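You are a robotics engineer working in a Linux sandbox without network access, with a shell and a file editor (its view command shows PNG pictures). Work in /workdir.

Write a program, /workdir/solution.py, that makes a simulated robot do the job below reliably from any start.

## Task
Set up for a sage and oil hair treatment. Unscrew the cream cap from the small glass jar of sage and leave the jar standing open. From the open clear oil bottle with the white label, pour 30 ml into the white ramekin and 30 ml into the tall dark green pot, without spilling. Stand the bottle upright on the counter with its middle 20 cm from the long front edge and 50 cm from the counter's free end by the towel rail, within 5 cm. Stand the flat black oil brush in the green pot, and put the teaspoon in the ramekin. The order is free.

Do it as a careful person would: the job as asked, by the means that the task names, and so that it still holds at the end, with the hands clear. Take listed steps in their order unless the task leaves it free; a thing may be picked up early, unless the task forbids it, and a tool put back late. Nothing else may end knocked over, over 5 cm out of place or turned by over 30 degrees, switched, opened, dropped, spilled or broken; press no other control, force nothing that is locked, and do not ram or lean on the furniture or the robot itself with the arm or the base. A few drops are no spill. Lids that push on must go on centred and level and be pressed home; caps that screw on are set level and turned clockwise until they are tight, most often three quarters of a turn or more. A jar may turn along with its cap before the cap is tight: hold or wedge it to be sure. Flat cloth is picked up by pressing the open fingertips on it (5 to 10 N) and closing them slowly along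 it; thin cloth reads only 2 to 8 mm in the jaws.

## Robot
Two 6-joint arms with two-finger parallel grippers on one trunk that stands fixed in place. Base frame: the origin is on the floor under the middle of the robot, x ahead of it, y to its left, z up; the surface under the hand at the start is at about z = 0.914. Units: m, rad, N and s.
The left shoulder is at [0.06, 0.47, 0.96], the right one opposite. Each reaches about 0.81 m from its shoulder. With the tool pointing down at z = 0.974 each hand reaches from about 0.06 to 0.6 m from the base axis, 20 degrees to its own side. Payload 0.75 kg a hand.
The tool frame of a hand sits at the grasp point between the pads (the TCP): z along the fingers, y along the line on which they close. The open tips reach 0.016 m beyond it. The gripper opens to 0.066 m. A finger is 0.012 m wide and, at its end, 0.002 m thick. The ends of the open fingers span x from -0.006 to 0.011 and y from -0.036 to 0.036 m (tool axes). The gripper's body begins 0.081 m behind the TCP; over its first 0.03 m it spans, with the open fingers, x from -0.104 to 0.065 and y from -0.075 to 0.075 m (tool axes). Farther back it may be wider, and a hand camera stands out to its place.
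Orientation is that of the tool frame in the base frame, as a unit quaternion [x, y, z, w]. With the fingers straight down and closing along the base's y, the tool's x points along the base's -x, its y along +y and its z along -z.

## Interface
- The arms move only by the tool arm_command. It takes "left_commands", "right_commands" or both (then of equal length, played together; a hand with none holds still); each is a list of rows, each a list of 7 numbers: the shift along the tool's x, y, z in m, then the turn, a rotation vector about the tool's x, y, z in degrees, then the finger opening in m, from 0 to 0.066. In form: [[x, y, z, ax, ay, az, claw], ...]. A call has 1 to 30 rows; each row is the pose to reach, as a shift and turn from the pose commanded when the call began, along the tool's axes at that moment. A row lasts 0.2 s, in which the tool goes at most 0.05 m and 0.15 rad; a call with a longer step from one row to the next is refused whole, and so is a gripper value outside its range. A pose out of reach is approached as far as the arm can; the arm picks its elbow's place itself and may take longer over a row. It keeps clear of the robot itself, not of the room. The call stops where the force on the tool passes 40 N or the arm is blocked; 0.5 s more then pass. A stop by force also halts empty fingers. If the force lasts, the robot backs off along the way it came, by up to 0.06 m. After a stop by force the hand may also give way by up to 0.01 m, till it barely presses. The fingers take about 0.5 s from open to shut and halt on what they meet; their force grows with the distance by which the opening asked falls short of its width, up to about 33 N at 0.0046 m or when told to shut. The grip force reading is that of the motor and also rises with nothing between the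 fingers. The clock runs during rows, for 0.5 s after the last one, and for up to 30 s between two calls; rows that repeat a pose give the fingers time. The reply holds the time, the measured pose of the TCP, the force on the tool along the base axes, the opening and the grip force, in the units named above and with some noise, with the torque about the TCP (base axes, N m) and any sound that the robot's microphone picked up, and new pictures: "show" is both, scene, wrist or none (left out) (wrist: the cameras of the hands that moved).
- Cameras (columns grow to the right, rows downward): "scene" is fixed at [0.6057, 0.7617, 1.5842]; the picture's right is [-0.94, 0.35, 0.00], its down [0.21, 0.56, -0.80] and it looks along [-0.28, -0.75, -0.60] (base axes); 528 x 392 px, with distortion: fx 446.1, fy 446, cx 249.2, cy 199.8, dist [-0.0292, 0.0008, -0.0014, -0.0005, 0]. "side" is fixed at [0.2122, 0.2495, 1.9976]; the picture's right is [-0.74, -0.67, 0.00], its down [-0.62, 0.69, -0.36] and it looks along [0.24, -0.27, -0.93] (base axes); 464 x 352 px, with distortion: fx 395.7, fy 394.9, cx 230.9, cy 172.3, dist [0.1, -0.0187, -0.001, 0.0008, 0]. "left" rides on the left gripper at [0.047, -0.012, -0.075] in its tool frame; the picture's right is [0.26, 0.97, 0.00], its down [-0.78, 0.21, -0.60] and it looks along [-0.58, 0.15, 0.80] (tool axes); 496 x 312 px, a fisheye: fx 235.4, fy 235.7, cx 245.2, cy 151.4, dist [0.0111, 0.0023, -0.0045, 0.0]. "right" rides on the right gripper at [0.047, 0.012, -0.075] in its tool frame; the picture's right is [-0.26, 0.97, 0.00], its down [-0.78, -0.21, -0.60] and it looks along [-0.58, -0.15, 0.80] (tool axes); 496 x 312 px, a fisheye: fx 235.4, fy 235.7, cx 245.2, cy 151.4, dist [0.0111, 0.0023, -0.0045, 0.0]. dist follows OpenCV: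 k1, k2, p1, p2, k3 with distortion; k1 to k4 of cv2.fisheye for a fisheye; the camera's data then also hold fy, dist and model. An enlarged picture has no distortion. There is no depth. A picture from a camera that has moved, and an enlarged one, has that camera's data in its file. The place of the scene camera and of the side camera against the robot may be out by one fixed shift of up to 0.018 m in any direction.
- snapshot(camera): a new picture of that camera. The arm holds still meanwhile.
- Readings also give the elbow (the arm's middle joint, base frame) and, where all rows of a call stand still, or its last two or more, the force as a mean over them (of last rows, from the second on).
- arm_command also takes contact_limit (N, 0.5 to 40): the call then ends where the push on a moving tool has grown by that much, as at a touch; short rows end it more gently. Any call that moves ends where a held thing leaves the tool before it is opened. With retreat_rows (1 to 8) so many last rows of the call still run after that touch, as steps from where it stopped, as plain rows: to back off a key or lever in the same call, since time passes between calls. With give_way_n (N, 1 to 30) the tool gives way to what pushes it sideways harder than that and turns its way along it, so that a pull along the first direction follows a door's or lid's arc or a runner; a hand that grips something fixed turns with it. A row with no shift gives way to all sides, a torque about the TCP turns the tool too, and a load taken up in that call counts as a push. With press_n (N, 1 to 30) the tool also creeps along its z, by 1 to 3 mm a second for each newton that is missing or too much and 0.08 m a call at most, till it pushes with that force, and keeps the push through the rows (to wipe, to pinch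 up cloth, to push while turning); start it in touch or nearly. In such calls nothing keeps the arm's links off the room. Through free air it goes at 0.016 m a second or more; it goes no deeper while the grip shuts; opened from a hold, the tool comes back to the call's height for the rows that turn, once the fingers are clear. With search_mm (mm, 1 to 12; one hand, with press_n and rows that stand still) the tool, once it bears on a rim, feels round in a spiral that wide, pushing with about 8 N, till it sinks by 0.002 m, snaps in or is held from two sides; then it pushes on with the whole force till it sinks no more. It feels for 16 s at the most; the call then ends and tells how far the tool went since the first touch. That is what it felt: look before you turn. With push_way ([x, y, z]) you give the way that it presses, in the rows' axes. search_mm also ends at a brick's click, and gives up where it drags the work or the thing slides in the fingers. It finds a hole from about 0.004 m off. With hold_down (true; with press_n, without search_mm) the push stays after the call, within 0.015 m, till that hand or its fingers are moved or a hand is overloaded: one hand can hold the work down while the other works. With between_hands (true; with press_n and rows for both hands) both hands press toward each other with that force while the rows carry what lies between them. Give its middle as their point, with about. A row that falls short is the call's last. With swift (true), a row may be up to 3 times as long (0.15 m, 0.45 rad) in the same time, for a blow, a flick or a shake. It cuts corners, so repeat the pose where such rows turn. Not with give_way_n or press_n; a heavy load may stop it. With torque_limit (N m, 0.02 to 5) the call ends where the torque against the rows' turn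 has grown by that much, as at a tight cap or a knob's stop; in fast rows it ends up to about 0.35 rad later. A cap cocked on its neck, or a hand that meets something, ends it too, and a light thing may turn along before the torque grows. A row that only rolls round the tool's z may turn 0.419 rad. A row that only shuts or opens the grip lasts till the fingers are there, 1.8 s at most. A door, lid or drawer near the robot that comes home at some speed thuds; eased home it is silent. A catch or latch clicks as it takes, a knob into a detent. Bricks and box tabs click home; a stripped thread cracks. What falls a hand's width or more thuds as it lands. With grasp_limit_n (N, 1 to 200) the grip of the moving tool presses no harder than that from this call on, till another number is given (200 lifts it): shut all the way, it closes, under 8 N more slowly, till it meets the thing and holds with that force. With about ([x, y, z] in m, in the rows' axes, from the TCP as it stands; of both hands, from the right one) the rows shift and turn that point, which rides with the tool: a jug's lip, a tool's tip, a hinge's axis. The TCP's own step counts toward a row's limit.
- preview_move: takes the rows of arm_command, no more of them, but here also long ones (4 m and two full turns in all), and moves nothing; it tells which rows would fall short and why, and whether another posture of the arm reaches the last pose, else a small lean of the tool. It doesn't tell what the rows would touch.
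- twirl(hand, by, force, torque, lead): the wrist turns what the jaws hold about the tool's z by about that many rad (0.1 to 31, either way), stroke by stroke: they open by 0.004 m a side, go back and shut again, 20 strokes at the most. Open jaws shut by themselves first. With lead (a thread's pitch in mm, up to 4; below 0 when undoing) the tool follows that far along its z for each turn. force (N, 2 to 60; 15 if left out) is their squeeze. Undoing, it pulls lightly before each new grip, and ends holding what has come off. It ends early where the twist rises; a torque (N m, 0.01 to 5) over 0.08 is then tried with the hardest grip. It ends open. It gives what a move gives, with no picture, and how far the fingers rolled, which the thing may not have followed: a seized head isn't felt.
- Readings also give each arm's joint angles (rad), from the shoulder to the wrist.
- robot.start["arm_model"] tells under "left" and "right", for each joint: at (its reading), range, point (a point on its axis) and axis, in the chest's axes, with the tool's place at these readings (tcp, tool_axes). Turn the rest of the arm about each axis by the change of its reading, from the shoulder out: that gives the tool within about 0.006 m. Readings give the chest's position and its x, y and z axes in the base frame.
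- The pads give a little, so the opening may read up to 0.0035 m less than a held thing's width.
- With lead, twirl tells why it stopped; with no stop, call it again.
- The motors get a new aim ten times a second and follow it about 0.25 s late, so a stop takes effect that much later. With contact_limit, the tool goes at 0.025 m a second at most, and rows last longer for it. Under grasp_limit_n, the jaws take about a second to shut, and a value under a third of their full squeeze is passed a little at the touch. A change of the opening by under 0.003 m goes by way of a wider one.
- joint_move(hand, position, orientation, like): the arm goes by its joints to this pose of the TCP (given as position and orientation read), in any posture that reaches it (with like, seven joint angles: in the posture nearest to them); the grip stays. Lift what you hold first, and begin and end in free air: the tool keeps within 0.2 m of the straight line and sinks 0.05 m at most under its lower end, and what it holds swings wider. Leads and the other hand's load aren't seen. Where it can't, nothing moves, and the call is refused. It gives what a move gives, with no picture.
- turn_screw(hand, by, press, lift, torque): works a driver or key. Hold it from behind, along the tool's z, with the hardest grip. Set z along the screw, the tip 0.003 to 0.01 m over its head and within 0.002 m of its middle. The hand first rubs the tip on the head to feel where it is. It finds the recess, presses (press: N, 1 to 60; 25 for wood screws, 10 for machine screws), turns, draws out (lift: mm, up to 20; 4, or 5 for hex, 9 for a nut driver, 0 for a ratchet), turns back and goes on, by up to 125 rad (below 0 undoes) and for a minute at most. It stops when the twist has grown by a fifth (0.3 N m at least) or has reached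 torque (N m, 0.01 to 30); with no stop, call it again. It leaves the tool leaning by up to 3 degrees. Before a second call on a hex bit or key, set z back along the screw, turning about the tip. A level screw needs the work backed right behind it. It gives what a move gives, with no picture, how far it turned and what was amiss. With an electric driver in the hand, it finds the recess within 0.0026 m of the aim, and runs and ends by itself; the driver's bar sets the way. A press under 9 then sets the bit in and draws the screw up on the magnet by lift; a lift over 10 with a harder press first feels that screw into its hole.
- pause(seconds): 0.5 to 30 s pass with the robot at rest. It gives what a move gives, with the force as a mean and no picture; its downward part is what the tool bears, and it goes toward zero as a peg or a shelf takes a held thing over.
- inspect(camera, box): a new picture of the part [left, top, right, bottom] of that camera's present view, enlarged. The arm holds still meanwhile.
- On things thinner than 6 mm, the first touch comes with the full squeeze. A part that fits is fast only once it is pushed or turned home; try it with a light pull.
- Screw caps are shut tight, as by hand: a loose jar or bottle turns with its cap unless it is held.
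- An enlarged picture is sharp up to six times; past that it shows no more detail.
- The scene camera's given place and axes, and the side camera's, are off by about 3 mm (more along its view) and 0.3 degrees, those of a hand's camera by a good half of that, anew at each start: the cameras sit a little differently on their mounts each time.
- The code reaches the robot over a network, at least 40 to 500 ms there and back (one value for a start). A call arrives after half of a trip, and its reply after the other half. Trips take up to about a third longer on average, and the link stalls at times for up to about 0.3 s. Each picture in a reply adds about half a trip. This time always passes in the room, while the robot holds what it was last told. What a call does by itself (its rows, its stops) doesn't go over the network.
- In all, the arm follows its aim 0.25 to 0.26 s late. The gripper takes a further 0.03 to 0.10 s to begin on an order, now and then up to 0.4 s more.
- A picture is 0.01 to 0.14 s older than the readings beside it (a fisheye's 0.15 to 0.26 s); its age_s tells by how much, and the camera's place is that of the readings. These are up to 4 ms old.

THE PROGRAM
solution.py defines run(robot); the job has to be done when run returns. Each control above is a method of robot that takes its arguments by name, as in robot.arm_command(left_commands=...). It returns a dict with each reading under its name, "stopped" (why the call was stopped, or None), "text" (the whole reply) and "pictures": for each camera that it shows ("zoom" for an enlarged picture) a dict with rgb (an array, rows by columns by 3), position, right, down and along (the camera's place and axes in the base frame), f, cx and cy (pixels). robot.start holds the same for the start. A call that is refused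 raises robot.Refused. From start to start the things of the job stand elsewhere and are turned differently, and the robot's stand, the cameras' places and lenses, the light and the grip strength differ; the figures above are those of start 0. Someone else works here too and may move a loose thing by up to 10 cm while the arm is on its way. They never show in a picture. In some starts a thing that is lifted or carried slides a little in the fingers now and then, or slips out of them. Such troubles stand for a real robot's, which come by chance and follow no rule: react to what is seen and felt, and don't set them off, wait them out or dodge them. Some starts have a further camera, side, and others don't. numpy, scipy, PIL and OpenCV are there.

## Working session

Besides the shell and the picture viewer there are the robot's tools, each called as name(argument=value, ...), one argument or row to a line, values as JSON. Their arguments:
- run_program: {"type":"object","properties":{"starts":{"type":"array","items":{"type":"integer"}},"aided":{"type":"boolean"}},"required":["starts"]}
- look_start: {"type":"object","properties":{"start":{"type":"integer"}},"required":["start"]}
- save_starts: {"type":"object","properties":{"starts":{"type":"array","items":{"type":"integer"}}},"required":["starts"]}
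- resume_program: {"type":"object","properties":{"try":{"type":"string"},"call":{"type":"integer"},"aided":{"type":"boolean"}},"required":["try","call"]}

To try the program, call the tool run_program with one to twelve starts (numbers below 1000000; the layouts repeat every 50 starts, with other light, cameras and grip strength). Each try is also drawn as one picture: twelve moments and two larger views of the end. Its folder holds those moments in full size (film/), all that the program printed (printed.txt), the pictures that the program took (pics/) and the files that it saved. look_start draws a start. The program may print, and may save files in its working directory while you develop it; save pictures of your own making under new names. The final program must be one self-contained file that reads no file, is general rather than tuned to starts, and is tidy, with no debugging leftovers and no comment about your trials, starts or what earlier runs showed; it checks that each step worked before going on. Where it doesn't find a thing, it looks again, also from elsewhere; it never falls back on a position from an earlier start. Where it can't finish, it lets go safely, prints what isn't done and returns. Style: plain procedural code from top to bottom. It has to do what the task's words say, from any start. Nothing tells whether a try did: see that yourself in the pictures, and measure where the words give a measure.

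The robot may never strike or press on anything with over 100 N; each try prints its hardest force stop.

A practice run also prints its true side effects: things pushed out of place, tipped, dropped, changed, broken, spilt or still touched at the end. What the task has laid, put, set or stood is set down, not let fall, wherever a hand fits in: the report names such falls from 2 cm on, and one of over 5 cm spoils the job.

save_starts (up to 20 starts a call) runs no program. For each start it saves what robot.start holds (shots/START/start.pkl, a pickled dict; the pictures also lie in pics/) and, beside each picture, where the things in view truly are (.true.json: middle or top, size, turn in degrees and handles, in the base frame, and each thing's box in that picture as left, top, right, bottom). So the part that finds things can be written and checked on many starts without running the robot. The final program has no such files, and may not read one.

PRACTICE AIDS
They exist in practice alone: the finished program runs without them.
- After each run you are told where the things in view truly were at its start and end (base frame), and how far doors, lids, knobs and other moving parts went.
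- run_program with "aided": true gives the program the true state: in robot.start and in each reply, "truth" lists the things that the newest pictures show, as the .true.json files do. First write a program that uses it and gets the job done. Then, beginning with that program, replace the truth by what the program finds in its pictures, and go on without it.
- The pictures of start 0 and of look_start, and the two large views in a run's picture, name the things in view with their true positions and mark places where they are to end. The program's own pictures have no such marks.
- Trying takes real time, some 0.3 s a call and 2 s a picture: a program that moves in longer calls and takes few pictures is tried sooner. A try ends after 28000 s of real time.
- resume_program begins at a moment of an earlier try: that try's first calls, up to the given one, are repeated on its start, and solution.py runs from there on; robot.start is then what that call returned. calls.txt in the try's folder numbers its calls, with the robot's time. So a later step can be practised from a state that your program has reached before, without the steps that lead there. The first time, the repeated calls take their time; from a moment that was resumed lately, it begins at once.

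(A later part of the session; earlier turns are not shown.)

```bash
cd /workdir; sed -n 400,600p src/g_task.py; cat src/e_oil.py
```

```text
    if name not in S.stowed and (name in S.place or search(name)):
        suits = {hand: put_costs(hand, name, targets(), rise, vessel) for hand in HANDS}
        hand = min(HANDS, key=lambda hand: min(pick_cost(hand, name, S.place[name], suits[hand]),
                                               5 + suits[hand](inv(GRASPS[name][0])).min()))
        fetch(hand, name, suits[hand])
        put_into(hand, vessel, targets, rise)
        S.stowed.add(name)
        park(hand)
    pictures = close_ups(S.place[vessel])
    track(vessel, pictures)
    pose, clearness = leaning_in(name, vessel, pictures)
    if clearness < LEANING_CLEAR[name] + 0.18:
        pictures += look_down_on(S.place[vessel])
        pose, clearness = leaning_in(name, vessel, pictures)
        fallen = find(name, pictures, S.place[vessel], CLEAR[name] + 0.15)
        if fallen is not None:
            S.place[name] = fallen
            S.stowed.discard(name)
        if fallen is not None or clearness < LEANING_CLEAR[name]:
            raise GiveUp(f"the {name} is not seen in the {vessel}")
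    S.place[name] = pose
    S.stowed.add(name)


# ---------------------------------------------------------------- the jar

JAR_HOLDS = shift(0, 0, 0.04) @ aim(np.arange(72) * np.pi / 36, 0) @ shift(0, 0, 0.004)
CAP_GRASPS = shift(0, 0, 0.101) @ aim(CIRCLE, np.pi / 2)
CAP_WAY_IN = shift(0, 0, np.array([-0.04, 0.0]))


def rate_workplace(poses):
    """The cost of holding the jar level from beyond the counter's edge with the left hand, and of turning its cap."""
    return (rate_grasps("left", "jar", poses, JAR_HOLDS)[0].min(-1)
            + rate_grasps("right", "jar", poses, CAP_GRASPS, CAP_WAY_IN)[0].min(-1))


def unscrew():
    """The right hand turns the cap stroke by stroke and tries to lift it, until it comes and the jar stays."""
    def rise():
        return tool_pose("right")[2, 3] - tool_pose("left")[2, 3]

    seat, hold = (S.place["jar"] @ CAP_GRASPS[0])[:3, 3], tool_pose("left")
    for _ in range(4):
        fingers("right", OPEN)
        roll_to("right", HIGHEST[5] - rad(7), 40)
        back = -tool_pose("right")[:2, 0]
        glide("right", shift(seat) @ aim(np.arctan2(back[1], back[0]), np.pi / 2), step=0.004, rounds=3)
        if fingers("right", 0) < WIDTH["cap"] - 0.008:
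            raise GiveUp("the fingers missed the cap")
        roll_to("right", LOWEST[5] + rad(7), 30)
        before = rise()
        glide("right", shift(0, 0, 0.025) @ tool_pose("right"), step=0.002, rounds=0)
        if rise() - before > 0.016 and S.reply["right_finger_gap"] > WIDTH["cap"] - 0.008:
            glide("left", hold, step=0.003, tolerance=0.003, rounds=1)
            return
    raise GiveUp("the cap does not come off")


def take_cap_off():
    """The right hand stands the jar at the front edge, the left holds it there and the right unscrews the cap."""
    def options():
        x, y = combos(S.edge + np.array([0.036, 0.046]), np.arange(-0.26, 0.12, 0.02))
        spots = np.stack([x, y, np.full(len(x), COUNTER)], -1)
        return standing_on(spots), np.repeat(rate_workplace(shift(spots)) - 60 * (x - x[0]), len(CIRCLE))

    need("jar")
    if not S.loosened and rate_workplace(S.place["jar"]) > 8:
        pick("right", "jar")
        put_down("right", options)
    grasp("left", "jar", JAR_HOLDS)
    grasp("right", "jar", CAP_GRASPS, way_in=CAP_WAY_IN)
    S.loosened = True
    unscrew()
    S.opened = True
    S.held["right"] = ("cap", inv(CAP_GRASPS[0]) @ shift(0, 0, JAR_TOP - CAP_HEIGHT))
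    S.place["open jar"] = S.place.pop("jar")
    glide("right", shift(0, 0, 0.015) @ tool_pose("right"), step=0.004, rounds=0)
    let_go("left", OPEN)
    park("left")
    set_aside("right")
    park("right")


def open_jar():
    """Takes the cap off, unless it lies on the counter or the jar is seen without it."""
    if S.opened and "cap" not in S.place:
        need("open jar")
        if refit("jar", close_ups(S.place["open jar"]), S.place["open jar"])[1] > CLEAR["jar"] + 0.2:
            S.opened, S.place["jar"] = False, S.place.pop("open jar")
    if not S.opened:
        take_cap_off()
    if "cap" in S.place:
        check_place("cap")


def return_jar():
    """Stands the open jar where it stood, turned as it was."""
    if not S.opened:
        raise GiveUp("its cap is still on")
    for _ in range(3):
        need("open jar")
        check_place("open jar")
        if "jar" not in S.origin or norm(S.place["open jar"][:3, 3] - S.origin["jar"][:3, 3]) < 0.035:
            return
        targets = near_goal(S.origin["jar"], rad([0, -10, 10]))
        pick("right", "open jar", put_costs("right", "open jar", targets))
        put_down("right", lambda: targets)
        park("right")
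    raise GiveUp("the jar does not stay at its place")


# ---------------------------------------------------------------- the job

def recover():
    """Sets down what the hands hold and draws them back."""
    for hand in HANDS[::-1]:
        for first in (True, False, False):
            try:
                if hand in S.held:
                    if first:
                        lift(hand)
                    set_aside(hand)
                elif tool_pose(hand)[2, 3] < COUNTER + 0.12:
                    let_go(hand, min(OPEN, S.reply[hand + "_finger_gap"] + 0.025))
                park(hand)
                break
            except S.troubles as reason:
                print(f"The {hand} hand cannot be drawn back: {reason}.")


def attempt(text, step, *arguments, tries=5):
    """Tries a step a few times. Tells whether it worked."""
    for _ in range(tries):
        try:
            step(*arguments)
            return True
        except S.troubles as reason:
            print(f"While trying to {text}: {reason}.")
            recover()
    return False


def run(robot):
    vars(S).update(robot=robot, reply=robot.start, troubles=(GiveUp, robot.Refused, ValueError, LookupError, cv2.error),
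                   command={}, pull={}, claw={hand: OPEN for hand in HANDS}, map_placed=False,
                   error={hand: np.zeros(9) for hand in HANDS}, sightings={hand: [] for hand in HANDS},
                   place={}, held={}, lost={}, origin={}, stowed=set(), loosened=False, opened=False,
                   label_known=False, oil=None, filling=None, tilt_error=0.0, poured=dict.fromkeys(VESSELS, 0.0))
    for hand in HANDS:
        restart_command(hand)
        S.pull[hand] *= 0
    if not attempt("survey the counter", survey):
        print("Not done: the whole job.")
        return
    for name in THINGS:
        attempt(f"find the {name}", need, name, tries=1)
    vessels = sorted(VESSELS, key=lambda name: S.place[name][1, 3] if name in S.place else 1)
    steps = [(f"pour 30 ml into the {name}", pour, name) for name in vessels] + [
        ("stand the bottle at its place", stand_bottle),
        ("put the teaspoon in the ramekin", stow, "spoon", "ramekin", spoon_targets, 0.05),
        ("unscrew the jar's cap", open_jar),
        ("put the jar back", return_jar),
        ("stand the brush in the pot", stow, "brush", "pot", brush_targets, 0.105)]
    for step in steps:
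        attempt(*step)
    # A step that is done only checks its result, so this round is the final look.
    undone = [step[0] for step in steps if not attempt(*step, tries=2)]
    recover()
    print("Poured, by the level in the bottle: " + ", ".join(f"{S.poured[name]:.1f} ml into the {name}" for name in VESSELS) + ".")
    print("Not done: " + "; ".join(undone) + "." if undone else "All done.")


# ---------------------------------------------------------------- the bottle seen from close by

WINDOW_MIDDLE, WINDOW_HALF = rad(90), rad(65)
BOTTLE_RADIUS, OIL_RADIUS = 0.0242, 0.0228
LOGO_HEIGHT, LOGO_INSIDE, LOGO_OUTSIDE = 0.0679, 0.0068, 0.0093
BOTTLE_FLOOR, LIP_RADIUS = 0.005, 0.009
BOTTLE_INSIDE = np.array([(0.098, OIL_RADIUS), (0.106, 0.0213), (0.114, 0.0173), (0.122, 0.0093), (BOTTLE_TOP, LIP_RADIUS)])
ML_PER_METRE = 1e6 * np.pi * OIL_RADIUS ** 2


def on_wall(angles, heights, radius=BOTTLE_RADIUS):
    return np.stack(np.broadcast_arrays(radius * np.cos(angles), radius * np.sin(angles), heights), -1)


def label_edges(name, eye):
    """The edges of the label, its brown band and its ring (SOLID) and the bottle's fainter sides (PALE), from the eye."""
    def covered(angle):
        return abs(wrap(angle - WINDOW_MIDDLE)) > WINDOW_HALF + 0.05

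    facing, half = np.arctan2(eye[1], eye[0]), np.arccos(BOTTLE_RADIUS / norm(eye[:2]))
    heights = np.linspace(LABEL_FOOT, LABEL_TOP, 31)
    lines = [(on_wall(angle, heights), spin(2, angle)[:3, 1], SOLID)
             for angle in WINDOW_MIDDLE + np.array([-1, 1]) * WINDOW_HALF if abs(wrap(angle - facing)) < half - 0.1]
    for angle in (facing - half, facing + half):
        lines += [(on_wall(angle, part), spin(2, angle)[:3, 0], SOLID if clear and covered(angle) else PALE)
                  for part, clear in ((heights[:5], True), (heights[4:-7], False), (heights[-8:], True))]
    for angle in facing + np.arange(0.1 - half, half - 0.15, 0.05):
        if covered(angle + 0.025):
            lines += [(on_wall(angle + np.array([0, 0.05]), z), UP, SOLID) for z in (LABEL_FOOT, BAND_FOOT, LABEL_TOP)]
    around = np.arange(16)[:, None] * np.pi / 8 + [-0.1, 0.1]
    for radius in (LOGO_INSIDE, LOGO_OUTSIDE):
        angles = WINDOW_MIDDLE + np.pi + radius * np.cos(around) / BOTTLE_RADIUS
        arcs = on_wall(angles, LOGO_HEIGHT + radius * np.sin(around))
        lines += [(arc, np.ones(3), SOLID) for arc in arcs[np.abs(wrap(angles[:, 0] - facing)) < half - 0.3]]
    return edge_points(lines, eye)


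def toward_camera(picture, pose):
    """The eye in the bottle's frame, and a frame in the bottle's middle whose x points to it."""
    eye = apply(inv(pose), [picture["pose"][:3, 3]])[0]
    return eye, shift(0, 0, 0.05) @ spin(2, np.arctan2(eye[1], eye[0]))


def find_shoulder(picture, pose):
    """The pose near this one at which the bottle's shoulder and neck show, darker than what is behind, and how clearly."""
    eye, frame = toward_camera(picture, pose)
    z = np.arange(0.087, BOTTLE_TOP, 0.002)
    radius = np.interp(z, *BOTTLE_INSIDE.T) + 0.001
    slope = np.gradient(radius, z)
    half = np.arccos(np.clip((radius - slope * (z - eye[2])) / norm(eye[:2]), -1, 1))
    sides = [on_wall(np.arctan2(eye[1], eye[0]) + side * half, z, radius) for side in (-1, 1)]
    points, normals, _ = edge_points([(side, side[1:] * [1, 1, 0], PALE) for side in sides], eye)
    moves = np.stack(combos(np.arange(-6, 7) * 0.004, np.arange(-24, 25) * 0.0015, np.arange(-2, 3) * 0.002), -1)
    poses = pose @ frame @ shift(moves) @ inv(frame)
    blue = np.log(picture["even"][..., 2] + 0.05)
    inner, outer = [sample(picture, blue, apply(poses, points + way * 0.0018 * normals))[0] for way in (-1, 1)]
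    score = np.clip((outer - inner) / 0.12, -0.2, 1).mean(1) - 2 * np.abs(moves) @ [1, 0.3, 5]
    return poses[score.argmax()], score.max()


def fit_bottle(picture, pose, spread):
    """The bottle's pose in a picture from its side, and how well its edges fit.

    The spread is for shifts toward the camera, across and up, then for turns about these three ways.
    """
    bare = dict(picture, plain=2 * picture["even"], colours=np.ones_like(picture["colours"]),
                free=np.ones_like(picture["free"]))
    for scale in (1, 0.4):
        frame = toward_camera(picture, pose)[1]
        change, quality, _ = fit("bottle", [(bare, pose)], scale * np.array(spread), frame, label_edges)
        pose = pose @ change
    return pose, quality


def fit_label(picture, pose, expected):
    """Sets the label's edges exactly on the picture's. Gives the pose, the share that fits and how far they were off."""
    spread = np.array([0.003, 0.001, 0.006, rad(0.3), rad(1.5), rad(4)])
    frame, image, first_miss = toward_camera(picture, pose)[1], np.log(picture["even"] + 0.05), None
    for reach in (0.002, 0.0014, 0.001, 0.0008, 0.0008):
        points, normals, kinds = label_edges("bottle", toward_camera(picture, pose)[0])
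        points, normals = points[kinds == SOLID], normals[kinds == SOLID]
        offsets = np.linspace(-1, 1, 33) * (reach + 0.0003)
        across, seen = sample(picture, image, apply(pose, points[:, None] + offsets[:, None] * normals[:, None]))
        slope = norm(np.gradient(across, offsets, axis=1), axis=-1) * np.exp(-(offsets / reach) ** 2) + 1e-3
        found, trust = slope ** 4 @ offsets / (slope ** 4).sum(1), np.tanh(slope.max(1) / 200) * seen.all(1)
        normals = normals @ frame[:3, :3]
        jacobian = np.c_[normals, np.cross(apply(inv(frame), points), normals)]
        drift, step = untwist(inv(expected @ frame) @ pose @ frame), np.zeros(6)
        for _ in range(4):
            weighted = jacobian.T * trust / (1 + (5 * (found - jacobian @ step) / reach) ** 2) / 0.0005 ** 2
            step = np.linalg.solve(weighted @ jacobian + np.diag(spread ** -2), weighted @ found - drift / spread ** 2)
        pose = pose @ frame @ twist(step) @ inv(frame)
        first_miss = first_miss or np.percentile(np.abs(jacobian @ step), 80)
    return pose, (trust * (np.abs(found - jacobian @ step) < 0.0003)).mean(), first_miss


def label_ink(angles, heights):
    """What ink on the label (1) and its absence (-0.3) speak for; 0 where the label leaves a gap."""
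    across = np.abs(wrap(angles - WINDOW_MIDDLE - np.pi))
    ring = np.hypot(across * BOTTLE_RADIUS, heights - LOGO_HEIGHT)
    ink = ((heights > BAND_FOOT) & (heights < LABEL_TOP)) | ((ring > LOGO_INSIDE) & (ring < LOGO_OUTSIDE))
    text = sum((across < rad(half)) & (np.abs(heights - z) < 0.0037) for half, z in ((24, 0.0523), (47, 0.04)))
    return np.where(ink, 1.0, np.where(text, 0.5, -0.3)) * (across < np.pi - WINDOW_HALF) * (heights < LABEL_TOP)


def turn_to_label(picture, pose):
    """The bottle's pose, turned about its axis so that the label's print lies where the picture shows it."""
    eye = toward_camera(picture, pose)[0]
    angles = np.arctan2(eye[1], eye[0]) + rad(np.arange(-64, 65, 2.0))
    heights = np.arange(0.028, 0.0975, 0.001)[:, None]
    green = sample(picture, np.log(picture["even"][..., 1] + 0.03), apply(pose, on_wall(angles, heights)))[0]
    dark = ramp(cv2.dilate(green, np.ones((9, 1)), anchor=(0, 8)) - green, 0.15, 0.65)
    turns = rad(np.arange(0, 360, 2.0))
    ink = label_ink(angles - turns[:, None, None], heights[5:-5])
    score = np.max([(ink * (dark[k:k + ink.shape[1]] - 0.45 * (ink > 0))).sum((1, 2)) for k in range(11)], 0)
    return pose @ spin(2, np.angle(np.exp(1j * turns[score > score.max() - 1]).mean()))


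def window_angle(grip):
    """How far the gap in the label is from facing the hand's camera, for poses of the bottle in the tool frame."""
    return np.abs(wrap(np.arctan2(-grip[..., 2, 1], -grip[..., 2, 0]) - WINDOW_MIDDLE))


def oil_level(picture, pose, low, high):
    """How high, from low to high, the oil stands in the nearly upright bottle. None if it does not show.

    The level is an edge right across the label's gap, more amber below. The far side's brown band counts less.
    """
    eye = toward_camera(picture, pose)[0]
    angles = np.arctan2(eye[1], eye[0]) + rad(np.arange(-55, 56, 1.0))
    angles = angles[np.abs(wrap(angles - WINDOW_MIDDLE)) < WINDOW_HALF - rad(5)]
    if len(angles) < 8:
        return None
    levels = np.arange(low - 0.001, high + 0.001, 0.0002)
    foot = apply(pose, on_wall(angles, 0.0, OIL_RADIUS))
    near = on_wall(angles, levels[:, None] + (pose[2, 3] - foot[:, 2]) / pose[2, 2], OIL_RADIUS)
    ray = near - eye
    far_height = near[..., 2] - 2 * ray[..., 2] * (near * ray)[..., :2].sum(-1) / (ray ** 2)[..., :2].sum(-1)
    wall = sample(picture, np.log(picture["even"] + 0.05), apply(pose, near))[0]
    colour = cv2.blur(np.dstack([3 * (wall[..., 0] - wall[..., 1]), wall[..., 1]]), (3, 3))
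    step = -np.gradient(colour, axis=0)
    edge = 0.7 * np.tanh(norm(step, axis=-1) / 0.04) + 0.3 * np.tanh(step[..., 0] / 0.03)
    score = blur(edge * np.where(np.abs(far_height - LABEL_TOP) < 0.004, 0.7, 1), 2.5).mean(1)
    best = (score + 6 * levels).argmax()
    return levels[best] if score[best] > 0.3 else None


def read_oil(hand, picture, least, most):
    """Reads how many millilitres are left in the held bottle. What is gone counts for the vessel being filled."""
    pose = tool_pose(hand) @ S.held[hand][1]
    level = oil_level(picture, pose, *(BOTTLE_FLOOR + np.array([least, most]) / ML_PER_METRE))
    turned = not S.filling and (inv(pose) @ turn_to_label(picture, pose))[0, 0] < 0.7
    if level is None or fit_label(picture, pose, pose)[1] < (0.92 if turned else 0.65):
        raise GiveUp("the oil's level does not show")
    left = (level - BOTTLE_FLOOR) * ML_PER_METRE
    if S.filling:
        S.poured[S.filling] += S.oil - left
    S.oil, S.filling = left, None


def outflow(tilt, seconds):
    """The millilitres that run out in this time. The flow goes with the square of what stands above the lip."""
    z = np.arange(BOTTLE_FLOOR, BOTTLE_TOP, 0.0005)
    radius, tilt = np.interp(z, *BOTTLE_INSIDE.T), np.asarray(tilt)[..., None]
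    fill = np.clip((((BOTTLE_TOP - z) * np.cos(tilt) + 0.0017) / np.sin(tilt) - LIP_RADIUS) / radius, -1, 1)
    kept = 1e6 * 0.0005 * (radius ** 2 * (np.arcsin(fill) + fill * np.sqrt(1 - fill ** 2) + np.pi / 2)).sum(-1)
    excess = np.maximum(S.oil - kept, 0)
    return excess - excess / (1 + 0.0174 * (seconds + 1.25) * excess)


def tilt_for(amount):
    """The tilt, as the arm reads it, at which this many millilitres run out in the usual time."""
    tilts = rad(np.arange(60, 115, 0.1))
    return np.interp(amount, outflow(tilts, 2.0), tilts) - S.tilt_error
```

```bash
cd /workdir; cat src/b_move.py; cat dev/dbg.py dev/resume.py dev/mk.sh
```

```text
# ---------------------------------------------------------------- moving

DEAD_BAND = rad([0.1, 0.8, 0.45, 0.05, 0.15, 0.1])


def call(control, **arguments):
    reply = getattr(S.robot, control)(**arguments)
    if "left_position" in reply:
        S.reply = reply
    return reply


def sag(q):
    """How far the joints rest from their command under the arm's own weight."""
    elbow, wrist, _ = links(np.zeros(3), q)
    reach = norm(elbow[:2, 3]) * np.sign(q[1] + 0.2) + 0.9 * norm(wrist[:2, 3])
    return rad([0, 1.9 * reach, 0.1, 0, 0.4 * np.cos(q[1] + q[2] + q[4] - np.pi / 2), 0])


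def restart_command(hand):
    """The robot has made the measured pose its commanded one."""
    S.command[hand] = joints(hand)
    S.pull[hand] = np.clip(sag(joints(hand)) / DEAD_BAND, -1, 1)


def send(hand, commands, claw, **options):
    """Sends joint commands as tool rows. Tells whether they all ran as asked."""
    S.claw[hand] = claw
    poses = [links(SHOULDER[hand], S.command[hand])[2]]
    rows = []
    for command in commands:
        last = rows[-1] if rows else S.command[hand]
        change = untwist(inv(poses[-1]) @ links(SHOULDER[hand], command)[2])
        for part in np.linspace(last, command, int(max(norm(change[:3]) / 0.042, norm(change[3:]) / 0.125)) + 2)[1:]:
            rows.append(part)
            poses.append(links(SHOULDER[hand], part)[2])
    for first in range(0, len(rows), 30):
        steps = [untwist(inv(poses[first]) @ pose) for pose in poses[first + 1:first + 31]]
        for last, step in zip(steps, steps[1:]):
            if last[3:] @ step[3:] < -1:
                step[3:] *= 1 - 2 * np.pi / norm(step[3:])
        table = [[*map(float, step[:3]), *map(float, np.degrees(step[3:])), float(claw)] for step in steps]
        reply = call("arm_command", **{hand + "_commands": table}, **options)
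        if reply["stopped"] or "out of reach" in reply["text"]:
            restart_command(hand)
            return False
        S.command[hand] = rows[first + len(steps) - 1]
    return True


def follow(hand, path, claw=None, **options):
    """Leads the joints through the readings in path, making up for their sag and friction."""
    here = joints(hand)
    lead = S.command[hand] - here + sag(here) - S.pull[hand] * DEAD_BAND
    commands = []
    for q in [here] * (len(path) > 1) + list(path):
        step = (path[0] if q is here else q) - here
        S.pull[hand] = np.where(np.abs(step) > rad(0.03), np.sign(step), S.pull[hand])
        commands.append(q + lead - sag(q) + S.pull[hand] * DEAD_BAND)
        here = q
    return send(hand, commands, S.claw[hand] if claw is None else claw, **options)


def settle(hand, goal, tolerance=0.0012, rounds=6):
    """Corrects the joints until the tool is where the readings `goal` put it."""
    for _ in range(rounds):
        here = joints(hand)
        miss = untwist(inv(tool_pose(hand, goal)) @ tool_pose(hand))
        if norm(miss[:3]) < tolerance and norm(miss[3:]) < 6 * tolerance:
            return True
        wanted = np.where(np.abs(goal - here) > tolerance * np.array([1, 1, 1.3, 2.5, 2.5, 2.5]), goal, here)
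        follow(hand, [wanted])
        stuck = (wanted != here) & (np.abs(joints(hand) - here) < 0.3 * np.abs(wanted - here))
        S.pull[hand] = S.pull[hand] * np.where(stuck, 0.7, 1)
    return norm(untwist(inv(tool_pose(hand, goal)) @ tool_pose(hand))[:3]) < 4 * tolerance


def paced(hand, start, route, speed):
    """The route as one posture per row, at about this tool speed and eased at its ends."""
    fine = np.vstack([between(a, b, 0.01) for a, b in zip([start] + route, route)])
    poses = tool_pose(hand, fine)
    turns = norm(np.diff(poses[:, :3, :3], axis=0), axis=(1, 2)) / np.sqrt(2)
    effort = np.maximum.reduce([norm(np.diff(poses[:, :3, 3], axis=0), axis=1), 0.3 * turns,
                                0.2 * np.abs(np.diff(fine, axis=0)).max(1)])
    along = np.r_[0, np.cumsum(effort + 1e-9)]
    count = int(along[-1] / (0.2 * speed)) + 3
    pace = np.minimum(np.minimum(np.arange(1, count + 1), np.arange(count, 0, -1)), 3)
    marks = along[-1] * np.cumsum(pace) / pace.sum()
    return list(np.stack([np.interp(marks, along, column) for column in fine.T], -1))


def travel(hand, goal, claw=None, tolerance=0.004):
    """Takes the arm through free space to the readings `goal`. With a load, a stop ends it, to let the caller look."""
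    gap = S.reply[hand + "_finger_gap"] if claw is None else claw
    load = S.held.get(hand)
    for attempt in range(4):
        route = find_route(hand, joints(hand), goal, gap, load)
        if route is None:
            raise GiveUp(f"the {hand} arm finds no free way")
        done = follow(hand, paced(hand, joints(hand), route, (0.13 if load else 0.18) / (1 + attempt)), claw)
        check_grip(hand)
        if done:
            settle(hand, goal, tolerance)
        if load or (done and np.abs(joints(hand) - goal).max() < rad(6)):
            return
    raise GiveUp(f"the {hand} arm is held up")


def glide(hand, pose, step=0.008, tolerance=0.0015, rounds=6):
    """Moves the tool in a straight line to the pose."""
    for _ in range(3):
        path = straight(hand, joints(hand), pose, step)
        done = follow(hand, path)
        check_grip(hand)
        if done:
            return settle(hand, path[-1], tolerance, rounds)
    return False


def touch_down(hand, pose):
    """Lowers the tool from just above the pose in small steps, until something bears it."""
    glide(hand, shift(0, 0, 0.01) @ pose, step=0.004, rounds=3)
    stalls = 0
    for _ in range(12):
        before = tool_pose(hand)
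        follow(hand, straight(hand, joints(hand), shift(0, 0, -0.003) @ before))
        height = tool_pose(hand)[2, 3]
        stalls = stalls + 1 if before[2, 3] - height < 0.001 else 0
        if stalls > 2 or (stalls and S.reply[hand + "_contact_force"][2] > 11) or height < pose[2, 3] - 0.012:
            return


def roll_to(hand, angle, speed=35):
    """Turns the last joint alone to this reading, at so many degrees a second."""
    for _ in range(3):
        here = joints(hand)
        steps = np.linspace(0, angle - here[5], int(abs(angle - here[5]) / rad(speed) / 0.2) + 2)[1:]
        done = follow(hand, list(here + np.outer(steps, np.eye(6)[5])))
        check_grip(hand)
        if done:
            return


def fingers(hand, claw):
    for _ in range(3):
        if send(hand, [S.command[hand]] * 2, claw):
            break
    return S.reply[hand + "_finger_gap"]


def by_neck(grips):
    return (inv(grips) @ PADS)[..., 2, 3] > NECK - 0.015


def check_grip(hand):
    """Gives up the step if the jaws tell that the load has slipped out, or the bottle down to its neck."""
    if hand in S.held:
        name, grip = S.held[hand]
        gap = S.reply[hand + "_finger_gap"]
        if gap < 0.35 * WIDTH[name] - 0.0012:
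            S.lost[name] = tool_pose(hand) @ S.held.pop(hand)[1]
            raise GiveUp(f"the {name} slipped out of the fingers")
        if name == "bottle" and gap < 0.75 * WIDTH[name] and not by_neck(grip):
            S.held[hand] = (name, grip @ shift(0, 0, (inv(grip) @ PADS)[2, 3] - NECK))
            raise GiveUp("the bottle slid down to its neck")


# ======== debugging layer (not part of the final program)
import pickle, time as _time, sys as _sys, copy as _copy, os as _os
LOG=[]; TXT=[]; PICS=[]; TRUTH={}; CKPT={}
TN={'jar':'sage jar','open jar':'sage jar','bottle':'coconut oil bottle','ramekin':'oil dish','pot':'brush pot','brush':'oil brush','spoon':'teaspoon','cap':'spice jar lid'}
def say(*a):
    TXT.append(f"[{len(LOG)} p{len(PICS)-1} t{S.reply['clock']:.0f}] "+' '.join(np.array2string(x,precision=4,suppress_small=True,max_line_width=200) if isinstance(x,np.ndarray) else (f'{x:.3g}' if isinstance(x,(float,np.floating)) else str(x)) for x in a))
_print=print
def print(*a): _print(*a); say('PRINT',*a)
_call=call
def call(control,**arguments):
    t0=_time.time(); r=_call(control,**arguments)
    LOG.append(dict(control=control,args=arguments,r={k:v for k,v in r.items() if k!='pictures'},wall=_time.time()-t0))
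    if control not in('snapshot','inspect'):
        ex=[l for l in r['text'].split('\n') if l.strip() and not l.startswith(('left_','right_','chest','clock','stops so far')) and 'allow' not in l]
        if ex: say('REPLY',control,' | '.join(ex)[:400])
    if r.get('truth'): TRUTH.update({t['name']:t for t in r['truth']})
    return r
def state(): return _copy.deepcopy({k:v for k,v in vars(S).items() if k not in('robot','map','fixed','sightings','reply','troubles')})
def bare(p): return {k:v for k,v in p.items() if k not in('colours','plain','even','free')}
def keep(p):
    if p is not None:
        p['n']=len(LOG); p['i']=len(PICS); p['S']=dict(state(),reply={k:v for k,v in S.reply.items() if k not in('pictures','truth','text','arm_model')}); p['truth']=dict(TRUTH)
        f=_sys._getframe(2); p['why']=[]
        while f and f.f_code.co_name!='run': p['why'].append(f.f_code.co_name); f=f.f_back
        PICS.append(p)
        if len(PICS)>24:
            PICS[-24]=bare(PICS[-24])
    return p
_hp=hand_picture; _reg=register; _fp=fixed_picture
def hand_picture(hand): return keep(_hp(hand))
def fixed_picture(camera,points=None): return keep(_fp(camera,points))
def register(picture,search=False):
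    a=picture['pose']; m=_reg(picture,search); j=untwist(inv(a)@picture['pose'])
    say('  reg',picture.get('camera'),round(m[0],2),int(m[1]),(j[:3]*1000).round(1),np.degrees(j[3:]).round(1)); return m
def off(name,pose):
    t=TRUTH.get(TN[name])
    if not t: return ''
    c=apply(pose,[[0,0,{'brush':.004,'spoon':.007,'jar':.047}.get(name,HEIGHT.get(name,0)/2)]])[0]
    return f"true{((c-t['centre'])*1000).round().astype(int).tolist()} yaw{np.degrees(wrap(np.arctan2(pose[1,0],pose[0,0])-rad(t['yaw']))):.0f} tilt{np.degrees(np.arccos(np.clip(pose[2,2],-1,1))):.0f}/{t.get('tilt')}"
def wrapped(name,after):
    f=globals()[name]
    def g(*a,**k):
        before=state(); r=f(*a,**k); after(before,r,*a,**k); return r
    globals()[name]=g
def delta(a,b): j=untwist(inv(a)@b); return f"d{(j[:3]*1000).round(1).tolist()} r{np.degrees(j[3:]).round(1).tolist()}"
_fit=fit
def fit(name,views,*a,**k):
    r=_fit(name,views,*a,**k)
    if _sys._getframe(3).f_code.co_name not in('look_over','g') or _sys._getframe(1).f_code.co_name!='refit': say('   fit',name,[p.get('i') for p,_ in views][:3],r[1],r[2],delta(np.eye(4),r[0]))
    return r
wrapped('look_at',lambda b,r,name,hand: say('look_at',name,hand,delta(b['place'][name],S.place[name]),off(name,S.place[name])))
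wrapped('look_in_hand',lambda b,r,hand: say('in_hand',hand,S.held[hand][0],delta(b['held'][hand][1],S.held[hand][1]),'gap',S.reply[hand+'_finger_gap'],off(S.held[hand][0],tool_pose(hand)@S.held[hand][1])))
wrapped('look_over',lambda b,r: [say('look_over MOVED',n,delta(b['place'][n],S.place[n]),off(n,S.place[n])) for n in S.place if n in b['place'] and not np.allclose(b['place'][n],S.place[n])])
wrapped('search',lambda b,r,n: say('SEARCH',n,r and off(n,S.place[n])))
wrapped('survey',lambda b,r: say('survey',list(S.fixed),S.edge,S.end,(np.array([S.edge+.135,S.end-.78])-TRUTH['counter front']['top'][:2]).round(3) if TRUTH else '',[n+' '+off(n,p) for n,p in S.place.items()],[np.degrees(S.error[h][:6]).round(1) for h in HANDS]))
wrapped('oil_level',lambda b,r,p,pose,low,high: say('LEVEL',r,low,high,'window',np.degrees(window_angle(inv(p['pose']@inv(p['mount']))@pose))))
wrapped('tip',lambda b,r,hand,amount,side: say('TIP',hand,amount,f'{np.degrees(tilt_for(amount)):.2f} {np.degrees(r[0]):.2f}',r[1],'miss',mouth_miss(hand,S.filling,side)*1e3,np.degrees(joints(hand)).round(1)))
wrapped('pour_some',lambda b,r,hand,name,amount,side,u: say('POURED',name,f"want {amount:.1f} got {b['oil']-S.oil:.1f} sum {S.poured[name]:.1f} left {S.oil:.1f} e {np.degrees(S.tilt_error):.2f}"))
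wrapped('fingers',lambda b,r,hand,claw: say('fingers',hand,claw,r,'z',tool_pose(hand)[2,3]-COUNTER,'F',np.array(S.reply[hand+'_contact_force'])))
wrapped('glide',lambda b,r,hand,pose,**k: say(' glide',hand,r,((tool_pose(hand)[:3,3]-pose[:3,3])*1000).round(1)) if k.get('rounds') in (0,1,4) else None)
wrapped('reach',lambda b,r,hand,*a: say('reach',hand,np.degrees(r[1][[0,-1]]).round().astype(int).tolist()))
wrapped('check_place',lambda b,r,name,*a: say('check_place',name,delta(b['place'][name],S.place[name]),off(name,S.place[name])))
wrapped('roll_to',lambda b,r,hand,a,*k: say(' roll',hand,np.degrees([a,joints(hand)[5]]).round(1),[(tool_pose(h)[:3,3]*1e3).round().astype(int).tolist() for h in HANDS],S.reply[hand+'_finger_gap']) if _sys._getframe(2).f_code.co_name=='unscrew' else None)
wrapped('fit_label',lambda b,r,p,pose,e: say('   fit label',r[1],r[2]*1e3,delta(pose,r[0])))
wrapped('see_bristles',lambda b,r,hand,p: say('BRISTLES',r,delta(b['held'][hand][1],S.held[hand][1]),off('brush',tool_pose(hand)@S.held[hand][1]),'end',((apply(tool_pose(hand)@S.held[hand][1],[(.1,0,.005)])[0]-S.place['pot'][:3,3])*1e3).round()))
wrapped('leaning_in',lambda b,r,name,v,p: say('LEAN',name,r[1],len(p)))
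_attempt=attempt
def attempt(text,step,*a,**kw):
    import traceback
    if not text.startswith('find'): say('=====',text); CKPT[len(LOG)]=dict(state(),sightings=_copy.deepcopy(S.sightings),text=text)
    if any(k in text for k in SKIP): return False
    def logged(*a):
        try: step(*a)
        except GiveUp: raise
        except Exception: TXT.append(traceback.format_exc()); raise
    try: return _attempt(text,logged,*a,**kw)
    except Exception:
        TXT.append(traceback.format_exc()); _print(traceback.format_exc()[-500:])
        try: recover()
        except Exception: TXT.append(traceback.format_exc())
    finally: open('trace.txt','w').write('\n'.join(TXT)+'\n')
_run=run
def run(robot):
    import traceback
    TRUTH.update({t['name']:t for t in robot.start.get('truth',[])})
    if NO_SIDE(robot): robot.start['pictures'].pop('side',None)
    t0=_time.time()
    try: _run(robot)
    except Exception:
        TXT.append(traceback.format_exc()); _print(traceback.format_exc()[-600:])
    TXT.append(f'real {_time.time()-t0:.0f} cpu {_time.process_time():.0f} poured {S.poured}')
    def packed(p): p=bare(p); p['rgb']=cv2.imencode('.png',p['rgb'])[1]; return p
    for k in range(0,len(PICS),25): pickle.dump([packed(p) for p in PICS[k:k+25]],open(f'p{k//25:02d}.pkl','wb'))
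    pickle.dump(dict(start=robot.start,log=LOG,ckpt=CKPT,S=dict(state(),sightings=S.sightings,fixed={c:bare(p) for c,p in S.fixed.items()}),map={c:v[:2] for c,v in getattr(S,'map',{}).items()}),open('log.pkl','wb'))
    open('trace.txt','w').write('\n'.join(TXT)+'\n')
SKIP=()
def NO_SIDE(robot): return int(abs(robot.start['pictures']['scene']['position'][0])*1e4)%3==0
RESUME=('019_start282',34,36); SKIP=('into the pot','teaspoon','unscrew','jar back','brush')
def survey():
    import glob
    run,i,ck=RESUME; d=pickle.load(open(f'/workdir/runs/{run}/log.pkl','rb'))
    p=pickle.load(open(f'/workdir/runs/{run}/p{i//25:02d}.pkl','rb'))[i%25]
    vars(S).update({k:v for k,v in p['S'].items() if k!='reply'}); TRUTH.update(p['truth'])
    S.fixed={c:prepare(dict(q)) for c,q in d['S']['fixed'].items()}
    S.map={c:(*v,map_grid(c)) for c,v in d['map'].items()}; S.sightings=d['ckpt'][ck]['sightings']
    if S.reply.get('stopped'): restart_command('right')
    try: check_grip('right')
    except GiveUp as e: print(e); recover()
def NO_SIDE(robot): return False
#!/bin/bash
# mk.sh [extra dev file]: debug build;  mk.sh final: the plain program
cd /workdir
if [ "$1" = final ]; then cat src/[a-y]_*.py > solution.py; else cat src/[a-y]_*.py dev/dbg.py ${1:+dev/$1.py} > solution.py; fi
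python3 -m py_compile solution.py; python3 -m pyflakes solution.py 2>/dev/null | head; date
```

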